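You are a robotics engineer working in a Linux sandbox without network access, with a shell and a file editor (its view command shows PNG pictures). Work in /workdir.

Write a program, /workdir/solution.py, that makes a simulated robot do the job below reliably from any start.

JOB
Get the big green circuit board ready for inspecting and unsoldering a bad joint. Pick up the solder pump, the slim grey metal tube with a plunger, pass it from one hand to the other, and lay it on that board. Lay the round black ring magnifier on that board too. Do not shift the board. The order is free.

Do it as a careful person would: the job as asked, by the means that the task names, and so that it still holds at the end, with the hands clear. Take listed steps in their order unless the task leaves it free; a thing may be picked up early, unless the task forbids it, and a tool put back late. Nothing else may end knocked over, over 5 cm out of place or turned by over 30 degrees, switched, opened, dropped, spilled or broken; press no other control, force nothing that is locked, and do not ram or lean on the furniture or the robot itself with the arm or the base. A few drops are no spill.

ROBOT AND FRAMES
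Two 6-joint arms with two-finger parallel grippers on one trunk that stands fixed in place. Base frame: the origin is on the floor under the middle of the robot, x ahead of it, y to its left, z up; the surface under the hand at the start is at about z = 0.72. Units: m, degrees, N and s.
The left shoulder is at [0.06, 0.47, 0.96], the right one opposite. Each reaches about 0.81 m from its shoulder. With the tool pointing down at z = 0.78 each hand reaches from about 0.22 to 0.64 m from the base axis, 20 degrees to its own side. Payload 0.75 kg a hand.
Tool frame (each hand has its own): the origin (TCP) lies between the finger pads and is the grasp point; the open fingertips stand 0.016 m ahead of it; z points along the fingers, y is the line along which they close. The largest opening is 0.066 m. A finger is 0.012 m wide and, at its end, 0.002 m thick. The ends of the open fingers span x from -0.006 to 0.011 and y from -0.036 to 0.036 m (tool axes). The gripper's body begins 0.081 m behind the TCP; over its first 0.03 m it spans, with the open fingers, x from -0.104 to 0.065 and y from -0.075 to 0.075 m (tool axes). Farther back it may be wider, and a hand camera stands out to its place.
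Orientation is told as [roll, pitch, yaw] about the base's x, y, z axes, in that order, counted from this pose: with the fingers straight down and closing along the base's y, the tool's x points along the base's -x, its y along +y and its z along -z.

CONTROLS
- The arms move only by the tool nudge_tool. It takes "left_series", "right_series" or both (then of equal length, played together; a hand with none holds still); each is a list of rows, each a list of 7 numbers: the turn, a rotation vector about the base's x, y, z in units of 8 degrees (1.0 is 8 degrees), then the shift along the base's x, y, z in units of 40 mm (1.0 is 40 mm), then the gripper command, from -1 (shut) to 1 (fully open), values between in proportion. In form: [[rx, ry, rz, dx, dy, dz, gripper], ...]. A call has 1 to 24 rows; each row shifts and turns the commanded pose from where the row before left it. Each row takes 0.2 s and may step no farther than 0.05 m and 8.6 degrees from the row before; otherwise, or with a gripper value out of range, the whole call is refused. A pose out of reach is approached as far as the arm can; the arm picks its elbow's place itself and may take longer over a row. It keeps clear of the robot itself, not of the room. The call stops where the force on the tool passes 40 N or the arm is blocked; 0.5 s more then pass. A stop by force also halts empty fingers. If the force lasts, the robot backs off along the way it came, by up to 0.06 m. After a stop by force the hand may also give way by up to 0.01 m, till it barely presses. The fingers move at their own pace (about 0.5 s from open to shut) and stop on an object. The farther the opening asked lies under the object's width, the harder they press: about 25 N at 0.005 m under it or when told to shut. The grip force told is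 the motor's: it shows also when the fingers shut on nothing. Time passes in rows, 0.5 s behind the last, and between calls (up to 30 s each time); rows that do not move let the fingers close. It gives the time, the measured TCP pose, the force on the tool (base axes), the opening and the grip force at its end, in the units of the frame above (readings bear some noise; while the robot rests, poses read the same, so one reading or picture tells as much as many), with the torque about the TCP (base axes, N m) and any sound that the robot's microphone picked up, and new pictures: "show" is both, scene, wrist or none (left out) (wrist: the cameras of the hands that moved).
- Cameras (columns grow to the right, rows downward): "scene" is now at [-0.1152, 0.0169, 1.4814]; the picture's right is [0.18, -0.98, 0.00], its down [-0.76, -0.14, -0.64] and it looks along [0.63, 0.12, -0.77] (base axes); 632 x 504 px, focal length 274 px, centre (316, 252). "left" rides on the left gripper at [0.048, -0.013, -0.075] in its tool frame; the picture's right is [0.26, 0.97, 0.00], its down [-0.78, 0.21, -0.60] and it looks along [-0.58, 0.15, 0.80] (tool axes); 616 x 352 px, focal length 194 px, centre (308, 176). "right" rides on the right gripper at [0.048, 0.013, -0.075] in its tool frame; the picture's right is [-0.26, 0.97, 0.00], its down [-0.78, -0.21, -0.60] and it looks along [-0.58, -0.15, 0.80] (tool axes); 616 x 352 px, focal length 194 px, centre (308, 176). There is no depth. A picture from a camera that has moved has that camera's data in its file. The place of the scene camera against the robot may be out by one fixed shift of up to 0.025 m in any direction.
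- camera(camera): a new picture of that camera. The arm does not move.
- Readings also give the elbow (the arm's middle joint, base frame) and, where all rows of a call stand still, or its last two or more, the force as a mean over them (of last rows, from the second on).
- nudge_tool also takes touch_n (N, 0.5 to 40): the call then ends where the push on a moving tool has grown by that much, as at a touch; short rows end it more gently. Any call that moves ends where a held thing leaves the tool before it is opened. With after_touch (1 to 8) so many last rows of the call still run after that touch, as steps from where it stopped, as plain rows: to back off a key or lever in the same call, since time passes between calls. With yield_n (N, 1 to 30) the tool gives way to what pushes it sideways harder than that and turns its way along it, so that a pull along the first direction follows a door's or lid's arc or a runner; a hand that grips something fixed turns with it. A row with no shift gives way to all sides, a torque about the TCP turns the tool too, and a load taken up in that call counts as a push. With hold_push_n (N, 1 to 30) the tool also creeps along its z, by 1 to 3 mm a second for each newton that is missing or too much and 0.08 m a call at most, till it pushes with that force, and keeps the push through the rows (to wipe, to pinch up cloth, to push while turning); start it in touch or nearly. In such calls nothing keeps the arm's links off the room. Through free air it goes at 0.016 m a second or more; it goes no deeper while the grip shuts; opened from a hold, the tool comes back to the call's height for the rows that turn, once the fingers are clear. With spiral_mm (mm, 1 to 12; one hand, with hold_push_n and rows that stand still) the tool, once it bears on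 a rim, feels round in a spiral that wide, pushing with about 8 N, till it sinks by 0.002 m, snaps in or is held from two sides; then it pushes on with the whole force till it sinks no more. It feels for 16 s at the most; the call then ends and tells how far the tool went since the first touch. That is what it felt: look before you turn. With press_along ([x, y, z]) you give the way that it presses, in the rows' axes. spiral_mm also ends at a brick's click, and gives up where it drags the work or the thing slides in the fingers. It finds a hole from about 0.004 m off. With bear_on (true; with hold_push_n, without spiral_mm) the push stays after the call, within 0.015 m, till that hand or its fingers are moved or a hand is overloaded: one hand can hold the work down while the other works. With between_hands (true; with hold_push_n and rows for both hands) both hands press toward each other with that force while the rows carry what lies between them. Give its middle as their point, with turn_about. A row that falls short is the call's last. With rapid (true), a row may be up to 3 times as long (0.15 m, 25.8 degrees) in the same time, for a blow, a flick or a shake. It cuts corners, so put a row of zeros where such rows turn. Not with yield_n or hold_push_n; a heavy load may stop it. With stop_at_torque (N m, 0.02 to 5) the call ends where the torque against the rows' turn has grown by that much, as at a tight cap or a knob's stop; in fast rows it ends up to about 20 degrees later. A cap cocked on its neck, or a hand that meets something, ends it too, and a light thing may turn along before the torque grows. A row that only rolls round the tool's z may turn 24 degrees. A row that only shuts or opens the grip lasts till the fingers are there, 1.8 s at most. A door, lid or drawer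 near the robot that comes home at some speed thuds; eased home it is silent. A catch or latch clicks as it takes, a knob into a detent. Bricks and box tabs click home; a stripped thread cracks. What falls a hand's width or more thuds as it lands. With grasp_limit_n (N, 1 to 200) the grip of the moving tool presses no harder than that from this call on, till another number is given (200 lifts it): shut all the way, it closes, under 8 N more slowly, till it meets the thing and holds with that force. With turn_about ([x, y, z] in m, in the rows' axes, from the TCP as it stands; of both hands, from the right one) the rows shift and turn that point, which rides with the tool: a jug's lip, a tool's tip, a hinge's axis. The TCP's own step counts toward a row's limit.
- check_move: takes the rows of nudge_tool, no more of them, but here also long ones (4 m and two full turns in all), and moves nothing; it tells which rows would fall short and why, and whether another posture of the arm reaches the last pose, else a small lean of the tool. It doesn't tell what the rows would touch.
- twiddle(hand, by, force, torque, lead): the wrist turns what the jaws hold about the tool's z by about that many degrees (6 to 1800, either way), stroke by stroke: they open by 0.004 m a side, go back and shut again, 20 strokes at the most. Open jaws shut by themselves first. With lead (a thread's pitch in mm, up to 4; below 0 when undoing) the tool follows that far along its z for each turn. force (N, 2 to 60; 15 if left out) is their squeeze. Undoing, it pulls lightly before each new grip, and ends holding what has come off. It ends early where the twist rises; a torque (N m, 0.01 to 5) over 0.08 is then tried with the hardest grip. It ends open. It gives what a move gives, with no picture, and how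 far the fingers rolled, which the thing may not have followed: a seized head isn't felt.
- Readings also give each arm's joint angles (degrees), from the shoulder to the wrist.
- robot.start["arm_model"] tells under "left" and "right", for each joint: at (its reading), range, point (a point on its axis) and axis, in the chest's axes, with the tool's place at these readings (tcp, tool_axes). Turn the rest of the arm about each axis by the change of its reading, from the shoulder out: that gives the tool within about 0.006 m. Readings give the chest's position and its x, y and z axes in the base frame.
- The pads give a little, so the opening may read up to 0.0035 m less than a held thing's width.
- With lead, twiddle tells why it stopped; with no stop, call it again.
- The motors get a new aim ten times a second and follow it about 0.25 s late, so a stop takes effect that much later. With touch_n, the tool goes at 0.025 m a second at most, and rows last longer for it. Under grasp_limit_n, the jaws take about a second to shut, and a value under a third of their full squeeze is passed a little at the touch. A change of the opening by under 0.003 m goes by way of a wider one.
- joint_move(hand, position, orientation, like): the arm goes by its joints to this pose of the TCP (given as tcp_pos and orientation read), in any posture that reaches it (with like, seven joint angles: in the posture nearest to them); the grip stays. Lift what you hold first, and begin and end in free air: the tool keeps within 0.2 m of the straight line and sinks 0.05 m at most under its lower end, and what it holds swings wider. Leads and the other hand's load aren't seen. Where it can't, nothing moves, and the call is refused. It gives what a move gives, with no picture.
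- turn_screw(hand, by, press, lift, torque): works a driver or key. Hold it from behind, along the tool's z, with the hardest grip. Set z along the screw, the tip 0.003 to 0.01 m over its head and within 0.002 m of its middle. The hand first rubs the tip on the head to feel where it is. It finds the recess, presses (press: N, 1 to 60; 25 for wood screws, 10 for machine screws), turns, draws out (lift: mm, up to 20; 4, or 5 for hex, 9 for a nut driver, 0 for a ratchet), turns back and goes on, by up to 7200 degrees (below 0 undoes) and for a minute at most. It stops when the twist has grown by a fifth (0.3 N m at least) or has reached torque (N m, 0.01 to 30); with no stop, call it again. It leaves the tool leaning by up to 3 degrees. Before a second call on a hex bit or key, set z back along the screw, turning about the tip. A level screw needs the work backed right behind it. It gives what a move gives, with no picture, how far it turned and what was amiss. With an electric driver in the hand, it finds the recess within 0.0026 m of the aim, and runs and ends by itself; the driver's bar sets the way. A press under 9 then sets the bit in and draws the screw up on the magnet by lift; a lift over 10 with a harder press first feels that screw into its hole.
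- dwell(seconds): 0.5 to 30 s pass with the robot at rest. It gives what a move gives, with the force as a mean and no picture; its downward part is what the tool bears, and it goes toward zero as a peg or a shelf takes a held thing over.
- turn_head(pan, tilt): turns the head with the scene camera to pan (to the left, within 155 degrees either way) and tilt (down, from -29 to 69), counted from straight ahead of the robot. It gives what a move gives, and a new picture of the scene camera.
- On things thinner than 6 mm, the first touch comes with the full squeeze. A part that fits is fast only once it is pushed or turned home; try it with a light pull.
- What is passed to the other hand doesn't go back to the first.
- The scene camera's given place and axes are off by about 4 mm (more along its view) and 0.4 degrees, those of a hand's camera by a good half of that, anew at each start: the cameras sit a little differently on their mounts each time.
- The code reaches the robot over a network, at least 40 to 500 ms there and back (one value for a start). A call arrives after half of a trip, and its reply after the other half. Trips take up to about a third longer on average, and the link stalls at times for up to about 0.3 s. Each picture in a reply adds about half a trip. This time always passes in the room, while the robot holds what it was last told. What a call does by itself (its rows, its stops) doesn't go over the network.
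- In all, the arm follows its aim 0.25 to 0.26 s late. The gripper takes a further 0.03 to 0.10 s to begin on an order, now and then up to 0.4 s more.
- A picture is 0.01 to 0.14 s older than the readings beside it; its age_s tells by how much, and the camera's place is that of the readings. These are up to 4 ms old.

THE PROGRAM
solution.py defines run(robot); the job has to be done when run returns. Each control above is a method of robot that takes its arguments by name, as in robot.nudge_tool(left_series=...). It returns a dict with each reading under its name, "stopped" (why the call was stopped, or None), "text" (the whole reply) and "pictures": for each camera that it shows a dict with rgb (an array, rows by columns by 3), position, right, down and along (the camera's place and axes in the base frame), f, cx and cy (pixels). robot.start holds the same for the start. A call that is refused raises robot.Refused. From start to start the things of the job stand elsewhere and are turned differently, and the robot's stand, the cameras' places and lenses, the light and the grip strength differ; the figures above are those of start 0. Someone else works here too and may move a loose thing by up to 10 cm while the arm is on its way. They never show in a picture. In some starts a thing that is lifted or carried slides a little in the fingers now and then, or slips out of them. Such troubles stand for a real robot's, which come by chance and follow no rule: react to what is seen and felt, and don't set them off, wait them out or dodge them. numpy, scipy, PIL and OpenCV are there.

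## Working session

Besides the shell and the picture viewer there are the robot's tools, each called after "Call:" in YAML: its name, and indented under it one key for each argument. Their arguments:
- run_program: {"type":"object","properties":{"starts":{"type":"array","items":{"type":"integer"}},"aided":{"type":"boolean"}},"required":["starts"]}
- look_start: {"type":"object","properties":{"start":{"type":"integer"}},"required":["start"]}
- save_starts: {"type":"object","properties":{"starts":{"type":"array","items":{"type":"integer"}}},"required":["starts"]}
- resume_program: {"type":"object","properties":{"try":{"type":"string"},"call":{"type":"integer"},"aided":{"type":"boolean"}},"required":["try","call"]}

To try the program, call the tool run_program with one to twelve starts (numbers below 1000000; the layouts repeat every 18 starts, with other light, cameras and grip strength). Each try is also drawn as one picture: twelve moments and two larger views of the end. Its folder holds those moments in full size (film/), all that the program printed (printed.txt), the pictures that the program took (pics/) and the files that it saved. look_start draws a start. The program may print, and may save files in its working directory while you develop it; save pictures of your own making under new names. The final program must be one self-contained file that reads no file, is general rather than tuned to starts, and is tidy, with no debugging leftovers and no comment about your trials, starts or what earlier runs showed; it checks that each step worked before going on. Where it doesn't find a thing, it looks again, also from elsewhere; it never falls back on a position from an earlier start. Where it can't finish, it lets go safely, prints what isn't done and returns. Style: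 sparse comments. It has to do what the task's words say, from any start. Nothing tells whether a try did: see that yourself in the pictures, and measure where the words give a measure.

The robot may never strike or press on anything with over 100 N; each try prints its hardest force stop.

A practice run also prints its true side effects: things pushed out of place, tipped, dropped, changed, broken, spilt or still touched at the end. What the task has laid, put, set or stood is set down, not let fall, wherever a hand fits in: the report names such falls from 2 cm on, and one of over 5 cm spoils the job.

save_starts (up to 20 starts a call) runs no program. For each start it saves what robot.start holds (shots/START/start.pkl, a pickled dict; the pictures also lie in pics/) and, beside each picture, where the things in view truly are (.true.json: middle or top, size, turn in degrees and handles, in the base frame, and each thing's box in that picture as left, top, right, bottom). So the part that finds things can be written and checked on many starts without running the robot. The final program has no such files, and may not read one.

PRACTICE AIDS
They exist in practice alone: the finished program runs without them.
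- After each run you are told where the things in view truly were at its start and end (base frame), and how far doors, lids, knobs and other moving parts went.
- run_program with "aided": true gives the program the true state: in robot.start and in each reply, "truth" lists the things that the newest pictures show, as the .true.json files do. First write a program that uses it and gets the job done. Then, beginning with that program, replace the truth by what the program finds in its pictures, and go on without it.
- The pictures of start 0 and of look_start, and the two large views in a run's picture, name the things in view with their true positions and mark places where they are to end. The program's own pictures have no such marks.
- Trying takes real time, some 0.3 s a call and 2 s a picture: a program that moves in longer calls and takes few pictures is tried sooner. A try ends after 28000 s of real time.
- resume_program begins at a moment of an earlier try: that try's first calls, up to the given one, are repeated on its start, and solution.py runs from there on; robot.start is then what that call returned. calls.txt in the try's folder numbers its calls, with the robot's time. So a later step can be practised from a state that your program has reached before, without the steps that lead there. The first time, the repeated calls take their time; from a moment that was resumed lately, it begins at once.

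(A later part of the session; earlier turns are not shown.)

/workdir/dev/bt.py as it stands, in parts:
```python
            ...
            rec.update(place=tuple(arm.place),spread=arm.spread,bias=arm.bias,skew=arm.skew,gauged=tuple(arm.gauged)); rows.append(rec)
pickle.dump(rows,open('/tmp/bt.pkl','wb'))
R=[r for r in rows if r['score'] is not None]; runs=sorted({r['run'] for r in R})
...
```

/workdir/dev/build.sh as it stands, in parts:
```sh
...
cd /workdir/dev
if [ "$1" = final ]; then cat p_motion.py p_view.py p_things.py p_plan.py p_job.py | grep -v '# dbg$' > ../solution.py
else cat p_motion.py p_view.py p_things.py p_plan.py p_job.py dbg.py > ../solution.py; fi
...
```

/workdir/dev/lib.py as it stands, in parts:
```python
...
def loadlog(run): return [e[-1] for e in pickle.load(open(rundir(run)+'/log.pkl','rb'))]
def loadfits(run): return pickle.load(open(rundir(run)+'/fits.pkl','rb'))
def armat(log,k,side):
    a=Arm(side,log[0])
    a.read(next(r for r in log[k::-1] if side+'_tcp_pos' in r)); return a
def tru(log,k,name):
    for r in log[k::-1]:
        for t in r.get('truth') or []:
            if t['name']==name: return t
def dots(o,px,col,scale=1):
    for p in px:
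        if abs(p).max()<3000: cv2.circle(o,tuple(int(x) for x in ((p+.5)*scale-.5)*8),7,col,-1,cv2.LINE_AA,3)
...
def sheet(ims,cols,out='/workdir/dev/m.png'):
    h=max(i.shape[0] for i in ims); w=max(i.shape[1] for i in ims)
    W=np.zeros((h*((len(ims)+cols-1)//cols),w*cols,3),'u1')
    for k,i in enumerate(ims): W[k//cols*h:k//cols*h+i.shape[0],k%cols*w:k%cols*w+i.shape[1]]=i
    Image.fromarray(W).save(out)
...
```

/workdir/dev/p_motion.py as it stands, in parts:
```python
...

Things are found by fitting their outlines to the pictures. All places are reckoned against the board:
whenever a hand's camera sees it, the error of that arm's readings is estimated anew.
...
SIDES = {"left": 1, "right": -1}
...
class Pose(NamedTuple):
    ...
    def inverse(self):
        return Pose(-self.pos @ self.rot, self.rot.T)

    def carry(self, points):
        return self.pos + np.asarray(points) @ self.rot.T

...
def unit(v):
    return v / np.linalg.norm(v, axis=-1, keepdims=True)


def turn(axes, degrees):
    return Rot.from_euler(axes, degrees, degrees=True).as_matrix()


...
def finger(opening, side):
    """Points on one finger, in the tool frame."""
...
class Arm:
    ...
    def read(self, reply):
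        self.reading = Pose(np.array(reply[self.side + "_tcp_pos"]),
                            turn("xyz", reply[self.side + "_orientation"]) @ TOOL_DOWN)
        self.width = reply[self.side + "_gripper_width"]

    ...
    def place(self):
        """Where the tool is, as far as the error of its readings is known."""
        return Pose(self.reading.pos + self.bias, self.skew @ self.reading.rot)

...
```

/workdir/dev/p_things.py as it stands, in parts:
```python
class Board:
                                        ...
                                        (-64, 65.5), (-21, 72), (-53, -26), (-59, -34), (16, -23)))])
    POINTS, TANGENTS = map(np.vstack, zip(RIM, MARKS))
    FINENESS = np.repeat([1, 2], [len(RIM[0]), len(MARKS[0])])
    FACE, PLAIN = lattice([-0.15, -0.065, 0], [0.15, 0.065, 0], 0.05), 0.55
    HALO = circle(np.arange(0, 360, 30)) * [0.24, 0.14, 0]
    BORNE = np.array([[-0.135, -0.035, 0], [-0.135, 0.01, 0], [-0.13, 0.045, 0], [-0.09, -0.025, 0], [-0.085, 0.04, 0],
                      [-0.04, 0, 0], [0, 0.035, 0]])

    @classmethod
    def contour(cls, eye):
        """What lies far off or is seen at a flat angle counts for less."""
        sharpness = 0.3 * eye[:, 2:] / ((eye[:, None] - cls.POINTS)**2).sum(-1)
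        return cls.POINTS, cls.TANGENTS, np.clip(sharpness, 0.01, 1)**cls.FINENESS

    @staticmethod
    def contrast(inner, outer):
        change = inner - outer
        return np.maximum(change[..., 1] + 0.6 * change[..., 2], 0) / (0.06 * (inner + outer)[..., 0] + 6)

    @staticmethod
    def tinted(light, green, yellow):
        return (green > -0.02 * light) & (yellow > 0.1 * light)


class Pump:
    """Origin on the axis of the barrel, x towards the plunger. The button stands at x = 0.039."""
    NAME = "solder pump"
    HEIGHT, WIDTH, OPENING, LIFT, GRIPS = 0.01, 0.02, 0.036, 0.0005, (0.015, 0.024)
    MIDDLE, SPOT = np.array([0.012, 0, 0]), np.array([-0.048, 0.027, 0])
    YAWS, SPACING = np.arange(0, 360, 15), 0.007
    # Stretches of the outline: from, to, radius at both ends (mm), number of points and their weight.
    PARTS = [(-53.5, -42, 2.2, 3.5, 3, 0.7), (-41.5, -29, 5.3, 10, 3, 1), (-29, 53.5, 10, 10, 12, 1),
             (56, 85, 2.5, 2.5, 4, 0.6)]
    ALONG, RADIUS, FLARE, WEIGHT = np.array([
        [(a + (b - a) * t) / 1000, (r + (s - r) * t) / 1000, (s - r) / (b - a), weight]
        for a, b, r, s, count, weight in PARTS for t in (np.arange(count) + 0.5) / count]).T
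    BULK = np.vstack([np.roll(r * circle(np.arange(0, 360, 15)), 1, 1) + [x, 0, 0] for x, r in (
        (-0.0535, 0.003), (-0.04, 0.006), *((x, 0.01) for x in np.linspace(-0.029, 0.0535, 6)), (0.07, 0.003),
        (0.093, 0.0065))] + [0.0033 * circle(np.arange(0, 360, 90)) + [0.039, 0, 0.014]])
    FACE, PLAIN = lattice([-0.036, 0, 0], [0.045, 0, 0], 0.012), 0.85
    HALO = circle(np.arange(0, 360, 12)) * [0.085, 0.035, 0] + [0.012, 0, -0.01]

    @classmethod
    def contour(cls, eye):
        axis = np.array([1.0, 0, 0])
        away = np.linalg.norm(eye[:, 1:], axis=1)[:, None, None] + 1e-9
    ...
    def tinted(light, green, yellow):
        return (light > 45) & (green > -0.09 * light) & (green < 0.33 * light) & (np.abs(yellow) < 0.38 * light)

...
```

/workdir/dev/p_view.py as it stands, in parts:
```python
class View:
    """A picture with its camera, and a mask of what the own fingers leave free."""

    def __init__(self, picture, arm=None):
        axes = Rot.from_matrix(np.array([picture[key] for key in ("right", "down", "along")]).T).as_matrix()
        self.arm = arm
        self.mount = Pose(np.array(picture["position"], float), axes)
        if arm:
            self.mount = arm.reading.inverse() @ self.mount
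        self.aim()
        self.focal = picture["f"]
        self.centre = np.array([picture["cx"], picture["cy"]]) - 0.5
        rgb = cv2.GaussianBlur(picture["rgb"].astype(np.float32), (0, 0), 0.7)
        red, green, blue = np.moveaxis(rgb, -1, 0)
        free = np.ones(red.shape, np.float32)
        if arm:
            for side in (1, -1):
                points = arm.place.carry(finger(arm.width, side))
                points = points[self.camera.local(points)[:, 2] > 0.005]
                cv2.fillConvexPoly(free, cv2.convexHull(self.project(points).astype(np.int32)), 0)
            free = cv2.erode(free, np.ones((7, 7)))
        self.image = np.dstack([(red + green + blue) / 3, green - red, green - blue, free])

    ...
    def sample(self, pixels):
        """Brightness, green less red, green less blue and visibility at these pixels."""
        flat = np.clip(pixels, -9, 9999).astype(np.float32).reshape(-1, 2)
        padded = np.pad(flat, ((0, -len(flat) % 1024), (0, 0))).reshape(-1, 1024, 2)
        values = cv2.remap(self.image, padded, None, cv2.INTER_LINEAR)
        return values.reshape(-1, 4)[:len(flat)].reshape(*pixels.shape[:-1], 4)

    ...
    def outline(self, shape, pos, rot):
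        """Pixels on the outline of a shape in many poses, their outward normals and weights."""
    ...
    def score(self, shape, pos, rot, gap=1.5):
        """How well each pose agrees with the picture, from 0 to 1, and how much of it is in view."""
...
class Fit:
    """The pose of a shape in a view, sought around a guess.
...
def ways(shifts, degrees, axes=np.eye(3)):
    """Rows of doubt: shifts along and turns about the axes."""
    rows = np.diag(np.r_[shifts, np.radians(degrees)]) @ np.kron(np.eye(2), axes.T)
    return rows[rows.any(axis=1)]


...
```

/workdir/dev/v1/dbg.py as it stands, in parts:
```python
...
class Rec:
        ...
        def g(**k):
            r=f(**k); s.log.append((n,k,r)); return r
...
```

View /workdir/dev/m.png

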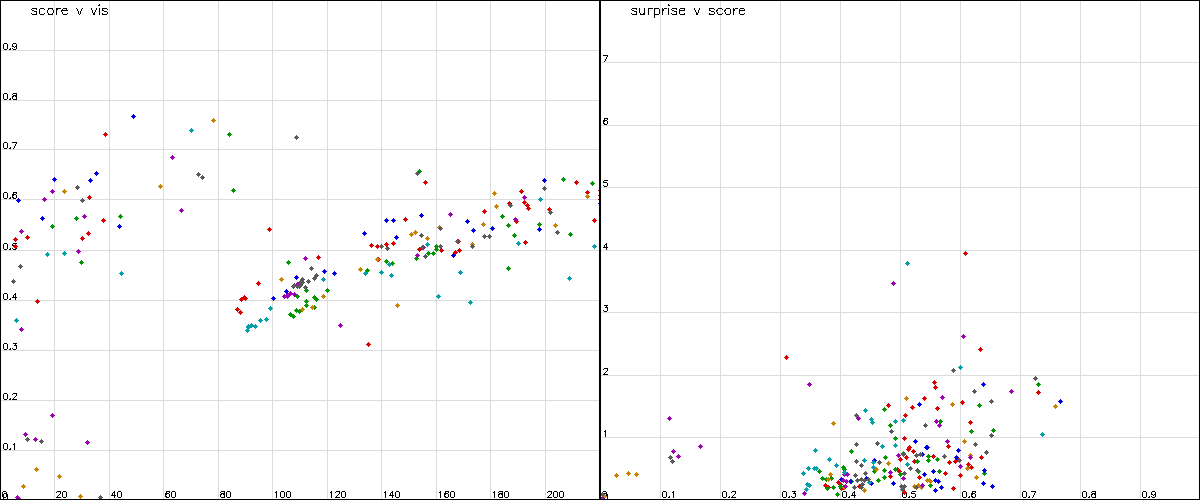

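```bash
cd /workdir/dev; cat > bt2.py <<'E'
from lib import *
rows=pickle.load(open('/tmp/bt.pkl','rb'))
for run in sys.argv[1].split(','):
  for side in SIDES:
    print(run,side,' | '.join('%d %.2f/%d %s %s'%(r['k'],r['score'],r['vis'],'%.0f,%.0f,%.0f'%tuple(r['bias']*1000),'%.1f,%.1f,%.1f'%tuple(Rot.from_matrix(r['skew']).as_rotvec(degrees=True))) for r in rows if run in r['run'] and r['side']==side and r['score'] and r['good'] and r['k']<60))
ims=[]
for a in sys.argv[2:]:
    run,k=a.split(':'); log=loadlog('start'+run)
    for r in rows:
        if r['run'].endswith('start'+run) and r['k']==int(k) and r['score']:
            o=np.ascontiguousarray(log[r['k']]['pictures'][r['side']]['rgb']); dots(o,r['px'],(255,0,0) if r['good'] else (0,0,255)); cv2.putText(o,'%s %.2f'%(a,r['score']),(3,345),0,0.5,(255,255,0),1); ims.append(o)
if ims: sheet(ims,3)
E
python bt2.py start36,start41,start39 36:13 36:17 36:35 36:41 41:41 41:42 39:24 39:28 37:41
```

```text
start36 left 1 0.60/32 -15,2,-1 2.3,-0.2,-3.4 | 15 0.62/191 -24,8,-2 2.6,-1.9,-3.4 | 16 0.58/177 -24,8,-2 2.8,-2.0,-3.5 | 17 0.50/161 -24,8,-2 2.6,-2.1,-3.5 | 26 0.64/211 -23,8,-3 2.4,-2.2,-3.0 | 27 0.56/189 -23,8,-2 2.7,-2.2,-3.4 | 28 0.50/167 -23,8,-2 2.7,-1.9,-3.4 | 34 0.48/116 -22,8,-3 2.6,-2.0,-3.4 | 35 0.51/136 -17,11,0 2.1,-1.1,-3.0 | 36 0.43/94 -17,11,-0 1.9,-1.1,-3.0 | 37 0.41/89 -17,11,0 2.0,-1.1,-3.0 | 38 0.40/88 -17,11,0 1.9,-1.2,-2.9 | 39 0.40/90 -17,11,0 1.9,-1.2,-3.0 | 40 0.38/87 -17,11,0 1.9,-1.1,-3.0 | 41 0.38/88 -17,11,0 1.9,-1.1,-3.0 | 43 0.52/167 -17,11,-1 2.3,-1.1,-3.3 | 45 0.60/220 -16,10,-1 2.5,-1.0,-3.5 | 47 0.58/193 -17,12,0 2.1,-1.0,-3.5 | 50 0.60/192 -17,10,-2 2.6,-1.0,-3.6
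start36 right 1 0.73/38 -7,16,3 2.3,-2.9,2.2 | 23 0.63/155 -7,3,-1 1.4,-3.2,-1.5 | 24 0.56/148 -8,1,-3 0.6,-3.2,-1.8 | 53 0.61/220 -19,13,-1 0.8,-0.3,3.2 | 55 0.58/201 -16,12,-2 1.7,-0.9,3.6 | 57 0.56/38 -13,7,0 0.4,-2.0,1.6
start41 left 1 0.49/23 -5,2,-1 3.0,0.5,-2.8 | 17 0.60/198 -4,-23,-5 2.8,0.6,-5.3 | 18 0.51/190 -4,-23,-6 3.1,0.7,-5.3 | 19 0.46/168 -4,-22,-6 3.0,0.8,-5.2 | 25 0.44/118 -4,-22,-7 2.8,0.8,-5.1 | 27 0.51/156 10,-12,-5 5.2,0.0,-1.3 | 28 0.38/99 10,-11,-3 5.2,0.0,-1.2 | 29 0.36/97 11,-11,-4 5.3,0.3,-1.1 | 30 0.36/95 10,-11,-4 5.3,0.4,-1.0 | 31 0.35/92 10,-11,-4 5.4,0.4,-0.9 | 32 0.35/93 10,-11,-4 5.3,0.4,-0.8 | 33 0.35/91 10,-11,-3 5.4,0.4,-0.7 | 34 0.34/90 10,-10,-3 5.5,0.4,-0.7 | 35 0.34/91 10,-10,-3 5.5,0.5,-0.7 | 37 0.47/142 10,-12,-4 5.5,0.2,-0.6 | 40 0.49/17 9,-14,-3 5.3,0.5,-1.8 | 41 0.45/44 7,-14,-2 4.6,1.3,-3.8 | 50 0.44/208 10,-12,-4 4.7,-0.6,-1.6 | 51 0.39/172 10,-12,-4 4.8,-0.7,-1.9 | 52 0.41/160 9,-12,-4 4.7,-0.7,-1.8 | 53 0.45/143 9,-12,-4 4.7,-0.7,-1.7 | 54 0.46/140 9,-11,-4 4.6,-0.7,-1.8 | 56 0.51/217 11,-12,-4 5.0,-0.5,-1.5
start41 right 1 0.74/70 4,-5,-0 -2.7,1.5,0.2 | 15 0.45/134 2,-7,1 -0.4,1.3,1.9
start39 left 26 0.59/182 -11,-12,8 -0.6,0.0,0.4 | 27 0.52/156 -10,-12,8 -0.6,-0.0,0.4 | 28 0.48/138 -11,-12,7 -0.7,-0.0,0.3 | 34 0.44/103 -11,-12,7 -0.7,-0.1,0.3 | 36 0.51/173 -16,-14,4 -1.1,1.9,-0.9 | 37 0.46/132 -17,-14,3 -1.1,1.9,-0.9 | 38 0.41/118 -17,-14,3 -1.1,1.9,-0.8 | 39 0.38/114 -17,-14,3 -1.1,1.8,-0.8 | 40 0.38/110 -17,-14,3 -1.1,1.8,-0.8 | 42 0.61/181 -16,-14,3 -1.1,1.9,-1.0 | 45 0.63/58 -16,-14,3 -1.2,1.6,-0.5 | 54 0.55/203 -17,-14,4 -0.6,1.8,-0.6 | 55 0.55/177 -17,-14,4 -0.8,1.7,-0.5 | 56 0.55/161 -17,-14,4 -0.9,1.6,-0.4 | 57 0.54/152 -17,-14,4 -0.9,1.6,-0.3 | 58 0.53/150 -17,-14,4 -0.9,1.6,-0.3
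start39 right 1 0.76/78 -16,-7,-2 -1.8,-0.4,2.5 | 15 0.62/23 -16,-7,-2 -0.9,0.9,3.3 | 24 0.39/145 -19,-9,-3 -1.0,-1.7,1.8
```

View /workdir/dev/m.png

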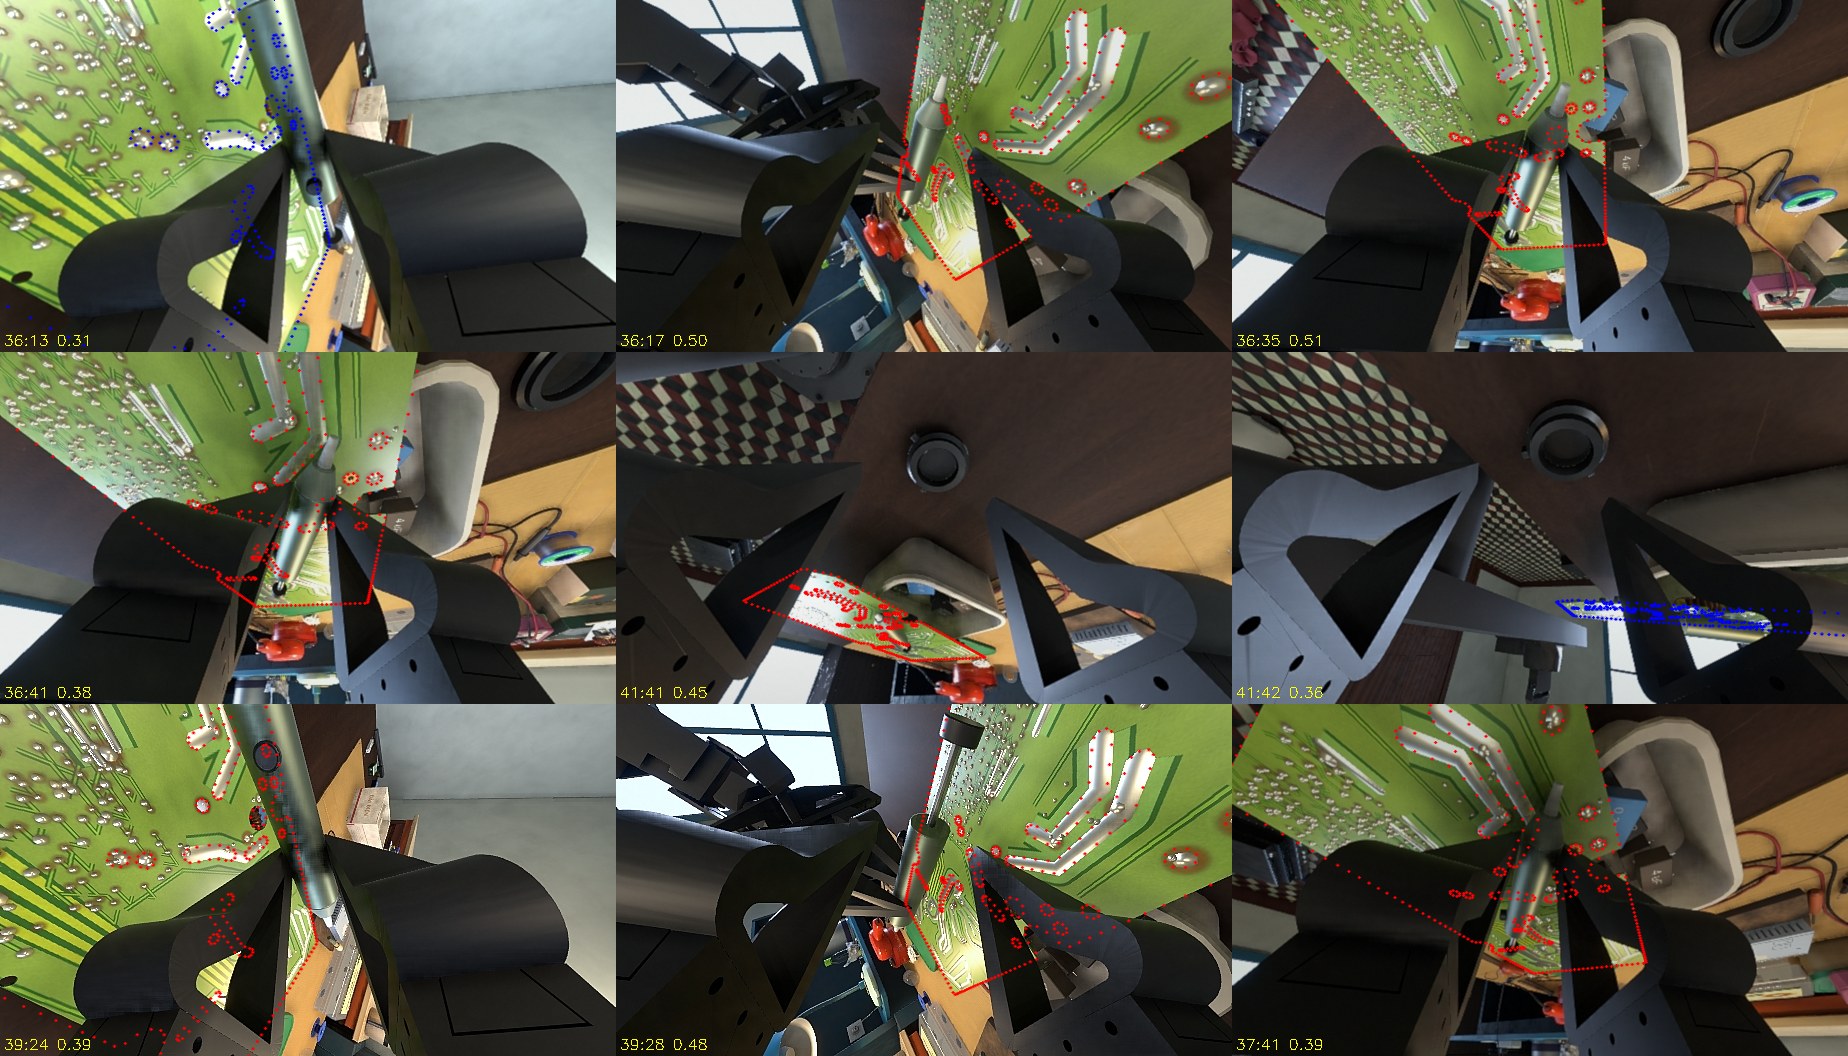

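```bash
cd /workdir/dev; python - <<'E'
s=open('p_view.py').read()
s=s.replace('''    """A picture with its camera, and a mask of what the own fingers leave free."""

    def __init__(self, picture, arm=None):''','''    """A picture with its camera, and a mask of what the own fingers and other covers (tool frame) leave free."""

    def __init__(self, picture, arm=None, *covers):''')
s=s.replace('''            for side in (1, -1):
                points = arm.place.carry(finger(arm.width, side))
''','''            for cover in (finger(arm.width, 1), finger(arm.width, -1), *covers):
                points = arm.place.carry(cover)
''')
open('p_view.py','w').write(s)
s=open('p_things.py').read()
a=s.index('    # Stretches of the outline'); b=s.index('    BULK = np.vstack([np.roll')
s=s[:a]+'''    # Points on the flanks: x, radius, flare, weight. Points on the rims: x, radius, way out, angle, weight.
    FLANKS = np.array([
        [(a + (b - a) * t) / 1000, (r + (s - r) * t) / 1000, (s - r) / (b - a), weight]
        for a, b, r, s, count, weight in ((-53.5, -42, 2.2, 3.5, 3, 0.8), (-41.5, -29, 5.3, 10, 3, 1),
                                          (-29, 53.5, 10, 10, 10, 1), (56, 85, 2.5, 2.5, 4, 0.5),
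                                          (85.5, 93, 6.5, 6.5, 2, 0.7))
        for t in (np.arange(count) + 0.5) / count])
    RIMS = np.array([
        [x / 1000, radius / 1000, way, np.radians(side * angle), weight]
        for x, radius, way, angles, weight in ((-53.5, 2.2, -1, (25,), 1), (53.5, 10, 1, (30, 55), 1),
                                               (85.5, 6.5, -1, (50,), 0.7), (93, 6.5, 1, (15, 50), 0.7))
        for angle in angles for side in (1, -1)])
    WEIGHTS = np.r_[FLANKS[:, 3], FLANKS[:, 3], RIMS[:, 4]]
    KNOB = np.r_[FLANKS[:, 0], FLANKS[:, 0], RIMS[:, 0]] > 0.085
'''+s[b:]
a=s.index('    @classmethod\n    def contour(cls, eye):\n        axis'); b=s.index('    @staticmethod\n    def tinted(light, green, yellow):\n        return (light > 45)')
s=s[:a]+'''    @classmethod
    def contour(cls, eye):
        axis, eye = np.array([1.0, 0, 0]), eye[:, None]
        away = np.linalg.norm(eye[..., 1:], axis=-1, keepdims=True) + 1e-9
        facing = eye * [0, 1, 1] / away
        beside = np.cross(axis, facing)
        x, radius, flare, _ = cls.FLANKS.T[..., None]
        cos = np.clip((radius + flare * (eye[..., :1] - x)) / away, -0.95, 0.95)
        points, tangents = [], []
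        for side in (1, -1):
            out = cos * facing + side * np.sqrt(1 - cos**2) * beside
            points.append(x * axis + radius * out)
            tangents.append(-side * (axis + flare * out))
        x, radius, way, angle, _ = cls.RIMS.T[..., None]
        toward = np.sign(way * (x - eye[..., :1])) * facing
        points.append(x * axis + radius * (np.cos(angle) * toward + np.sin(angle) * beside))
        tangents.append(way * (np.cos(angle) * beside - np.sin(angle) * toward))
        points, shown = np.hstack(points), True
        for end in (-0.029, 0.0535):
            share = (end - points[..., :1]) / (eye - points)[..., :1]
            across = np.linalg.norm((points + share * (eye - points))[..., 1:], axis=-1)
            shown &= (across > 0.0102) | (share[..., 0] < 0.001) | (share[..., 0] > 1) | (np.abs(points[..., 0] - 0.012) < 0.042)
        return points, np.hstack(tangents), cls.WEIGHTS * shown

    @classmethod
    def contrast(cls, inner, outer):
        """The metal is greyer than what is behind it, or lighter; the knob is darker."""
        def colour(sample):
            return np.abs(sample[..., 1:3]).sum(-1) / (sample[..., 0] + 15)

        lighter = (inner - outer)[..., 0] / ((inner + outer)[..., 0] + 60)
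        greyer = colour(outer) - colour(inner)
        hue = np.abs(inner[..., 1:3] / (inner[..., :1] + 15) - outer[..., 1:3] / (outer[..., :1] + 15)).sum(-1)
        metal = 7 * np.maximum(lighter, -0.6 * lighter) + 4 * hue + 4 * np.minimum(greyer, 0) * 2
        return np.maximum(np.where(cls.KNOB, -12 * lighter, metal), 0)

'''+s[b:]
open('p_things.py','w').write(s)
E
cat > pdata.py <<'E'
# pump dataset: views with gauged arms and the pump pose by truth
from lib import *
def views(pattern='00[89]_*'):
    rows=pickle.load(open('/tmp/bt.pkl','rb')); logs={}
    for r in rows:
        if r['run'] not in logs: logs={r['run']:(loadlog(r['run']),Pose(*loadfits(r['run'])[1]))}
        log,board=logs[r['run']]; k=r['k']
        arm=armat(log,k,r['side']); arm.bias,arm.skew,arm.spread,arm.gauged=r['bias'],r['skew'],r['spread'],Pose(*r['gauged'])
        b=tru(log,0,'green circuit board'); W=board@Pose(np.r_[b['centre'][:2],0.801],turn('ZYX',[-16,1,2.5])).inverse()
        yield r,log,arm,board,W
if __name__=='__main__':
    out=[]
    for r,log,arm,board,W in views():
        k=r['k']; t=tru(log,k,'solder pump'); pic=log[k]['pictures'][r['side']]; view=View(pic,arm)
        pose=W@Pose(np.array(t['centre']),turn('z',t['yaw']+180)); d=np.linalg.norm(pose.pos-view.camera.pos)
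        if d>0.27 or view.score(Pump,pose.pos[None],pose.rot[None])[1][0]<0.4: continue
        z=t['centre'][2]; kind='table' if z<0.7315 else 'held' if 0.015<arm.width<0.024 else 'board' if z<0.816 else 'other'
        out.append(dict(run=r['run'],k=k,side=r['side'],kind=kind,pic=pic,arm=arm.__dict__|dict(reading=tuple(arm.reading),aim=None,gauged=tuple(arm.gauged)),pose=tuple(pose),good=r.get('good'),board=tuple(board),d=d))
    pickle.dump(out,open('/tmp/pd.pkl','wb')); print({k:sum(o['kind']==k for o in out) for k in ('table','held','board','other')})
E
cat > pt.py <<'E'
from lib import *
D=pickle.load(open('/tmp/pd.pkl','rb')); kinds=sys.argv[1].split(','); stride=int(sys.argv[2]) if len(sys.argv)>2 else 1
def mk(o):
    a=Arm.__new__(Arm); a.__dict__=dict(o['arm']); a.reading=Pose(*a.reading); a.gauged=Pose(*a.gauged); return a
ims=[]
for kind in kinds:
  S=[]
  for o in [o for o in D if o['kind']==kind][::stride]:
    arm=mk(o); view=View(o['pic'],arm); pose=Pose(*o['pose'])
    doubt=np.vstack([ways([.003]*3,[0,4 if kind in('held','other') else .5,2],pose.rot),arm.doubt(pose.pos)])
    f=Fit(view,Pump,pose,doubt); flip=Pose(pose.carry([0.028,0,0]),pose.rot@turn('z',180)); g=Fit(view,Pump,flip,np.vstack([doubt,ways([.008,0,0],[0,0,0],pose.rot)]))
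    e=(f.pose.pos-pose.pos); ray=unit(pose.pos-view.camera.pos); S.append([f.score,g.score,e@ray*1000,np.linalg.norm(e-ray*(e@ray))*1000,e[2]*1000,o['good'] is True or o['good']==True])
    px,_,w=view.outline(Pump,f.pose.pos[None],f.pose.rot[None]); px=px[0][w[0]>0]; Z=1.6
    im=cv2.resize((255*(o['pic']['rgb']/255.)**0.8).astype('u1'),None,fx=Z,fy=Z,interpolation=cv2.INTER_CUBIC); dots(im,px,(255,0,0),Z); p=np.clip(px,0,[616,352]); c=(p.min(0)+p.max(0))/2*Z
    im=cv2.getRectSubPix(im,(200,380),tuple(float(x) for x in np.round(c))); cv2.putText(im,'%s:%d %.2f f%.2f d%.0f'%(o['run'][-2:],o['k'],f.score,g.score,e@ray*1000),(2,375),0,0.42,(255,255,0),1); ims.append(im)
  S=np.array(S); G=S[S[:,5]>0]
  print(kind,len(S),'score min/med %.2f %.2f'%(S[:,0].min(),np.median(S[:,0])),'flip max/med %.2f %.2f'%(S[:,1].max(),np.median(S[:,1])),'margin min %.2f'%(S[:,0]-S[:,1]).min(),'gauged',len(G),'depth %.1f+-%.1f max %.1f'%(G[:,2].mean(),G[:,2].std(),np.abs(G[:,2]).max()) if len(G) else '','lat %.1f'%G[:,3].mean() if len(G) else '')
sheet(ims[:36],9)
E
python pdata.py; time python pt.py other
```

```text
{'table': 37, 'held': 91, 'board': 38, 'other': 27}
other 27 score min/med 0.28 0.33 flip max/med 0.46 0.35 margin min -0.14 gauged 27 depth 0.1+-0.9 max 2.4 lat 2.5
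real	0m10.709s
user	0m10.576s
sys	0m0.460s
```

View /workdir/dev/m.png

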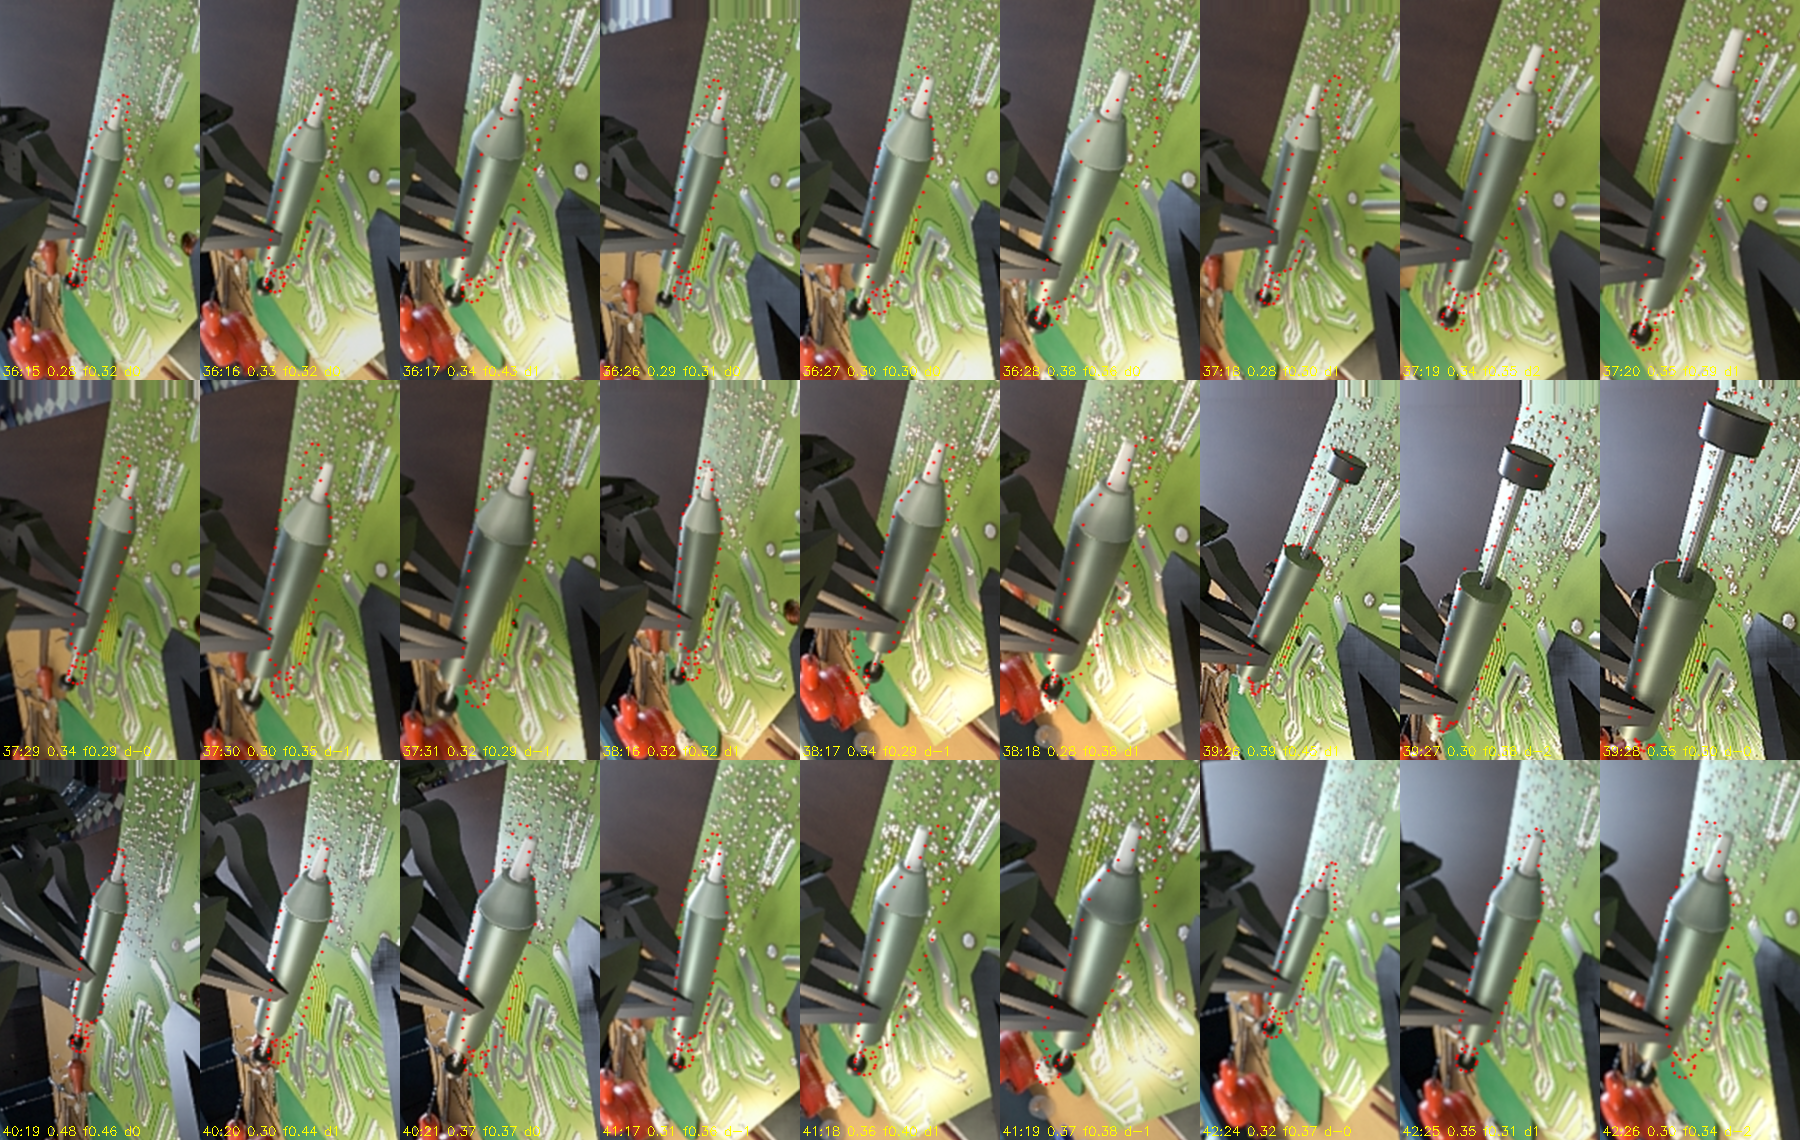

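```bash
cd /workdir/dev; sed -i 's/tangents.append(-side \* (axis + flare \* out))/tangents.append(side * (axis + flare * out))/; s/tangents.append(way \* (np.cos(angle) \* beside - np.sin(angle) \* toward))/tangents.append(way * (np.sin(angle) * toward - np.cos(angle) * beside))/' p_things.py; time python pt.py other,table,board,held
```

```text
other 27 score min/med 0.49 0.60 flip max/med 0.51 0.49 margin min 0.04 gauged 27 depth 0.9+-0.7 max 2.5 lat 4.1
table 37 score min/med 0.39 0.72 flip max/med 0.71 0.65 margin min -0.25 gauged 14 depth 0.3+-1.7 max 2.6 lat 4.6
board 38 score min/med 0.08 0.54 flip max/med 0.63 0.48 margin min -0.41 gauged 34 depth 0.8+-1.1 max 3.3 lat 2.7
held 91 score min/med 0.33 0.63 flip max/med 0.67 0.46 margin min -0.21 gauged 85 depth 1.3+-1.4 max 3.9 lat 3.2
real	1m10.620s
user	1m9.639s
sys	0m2.156s
```

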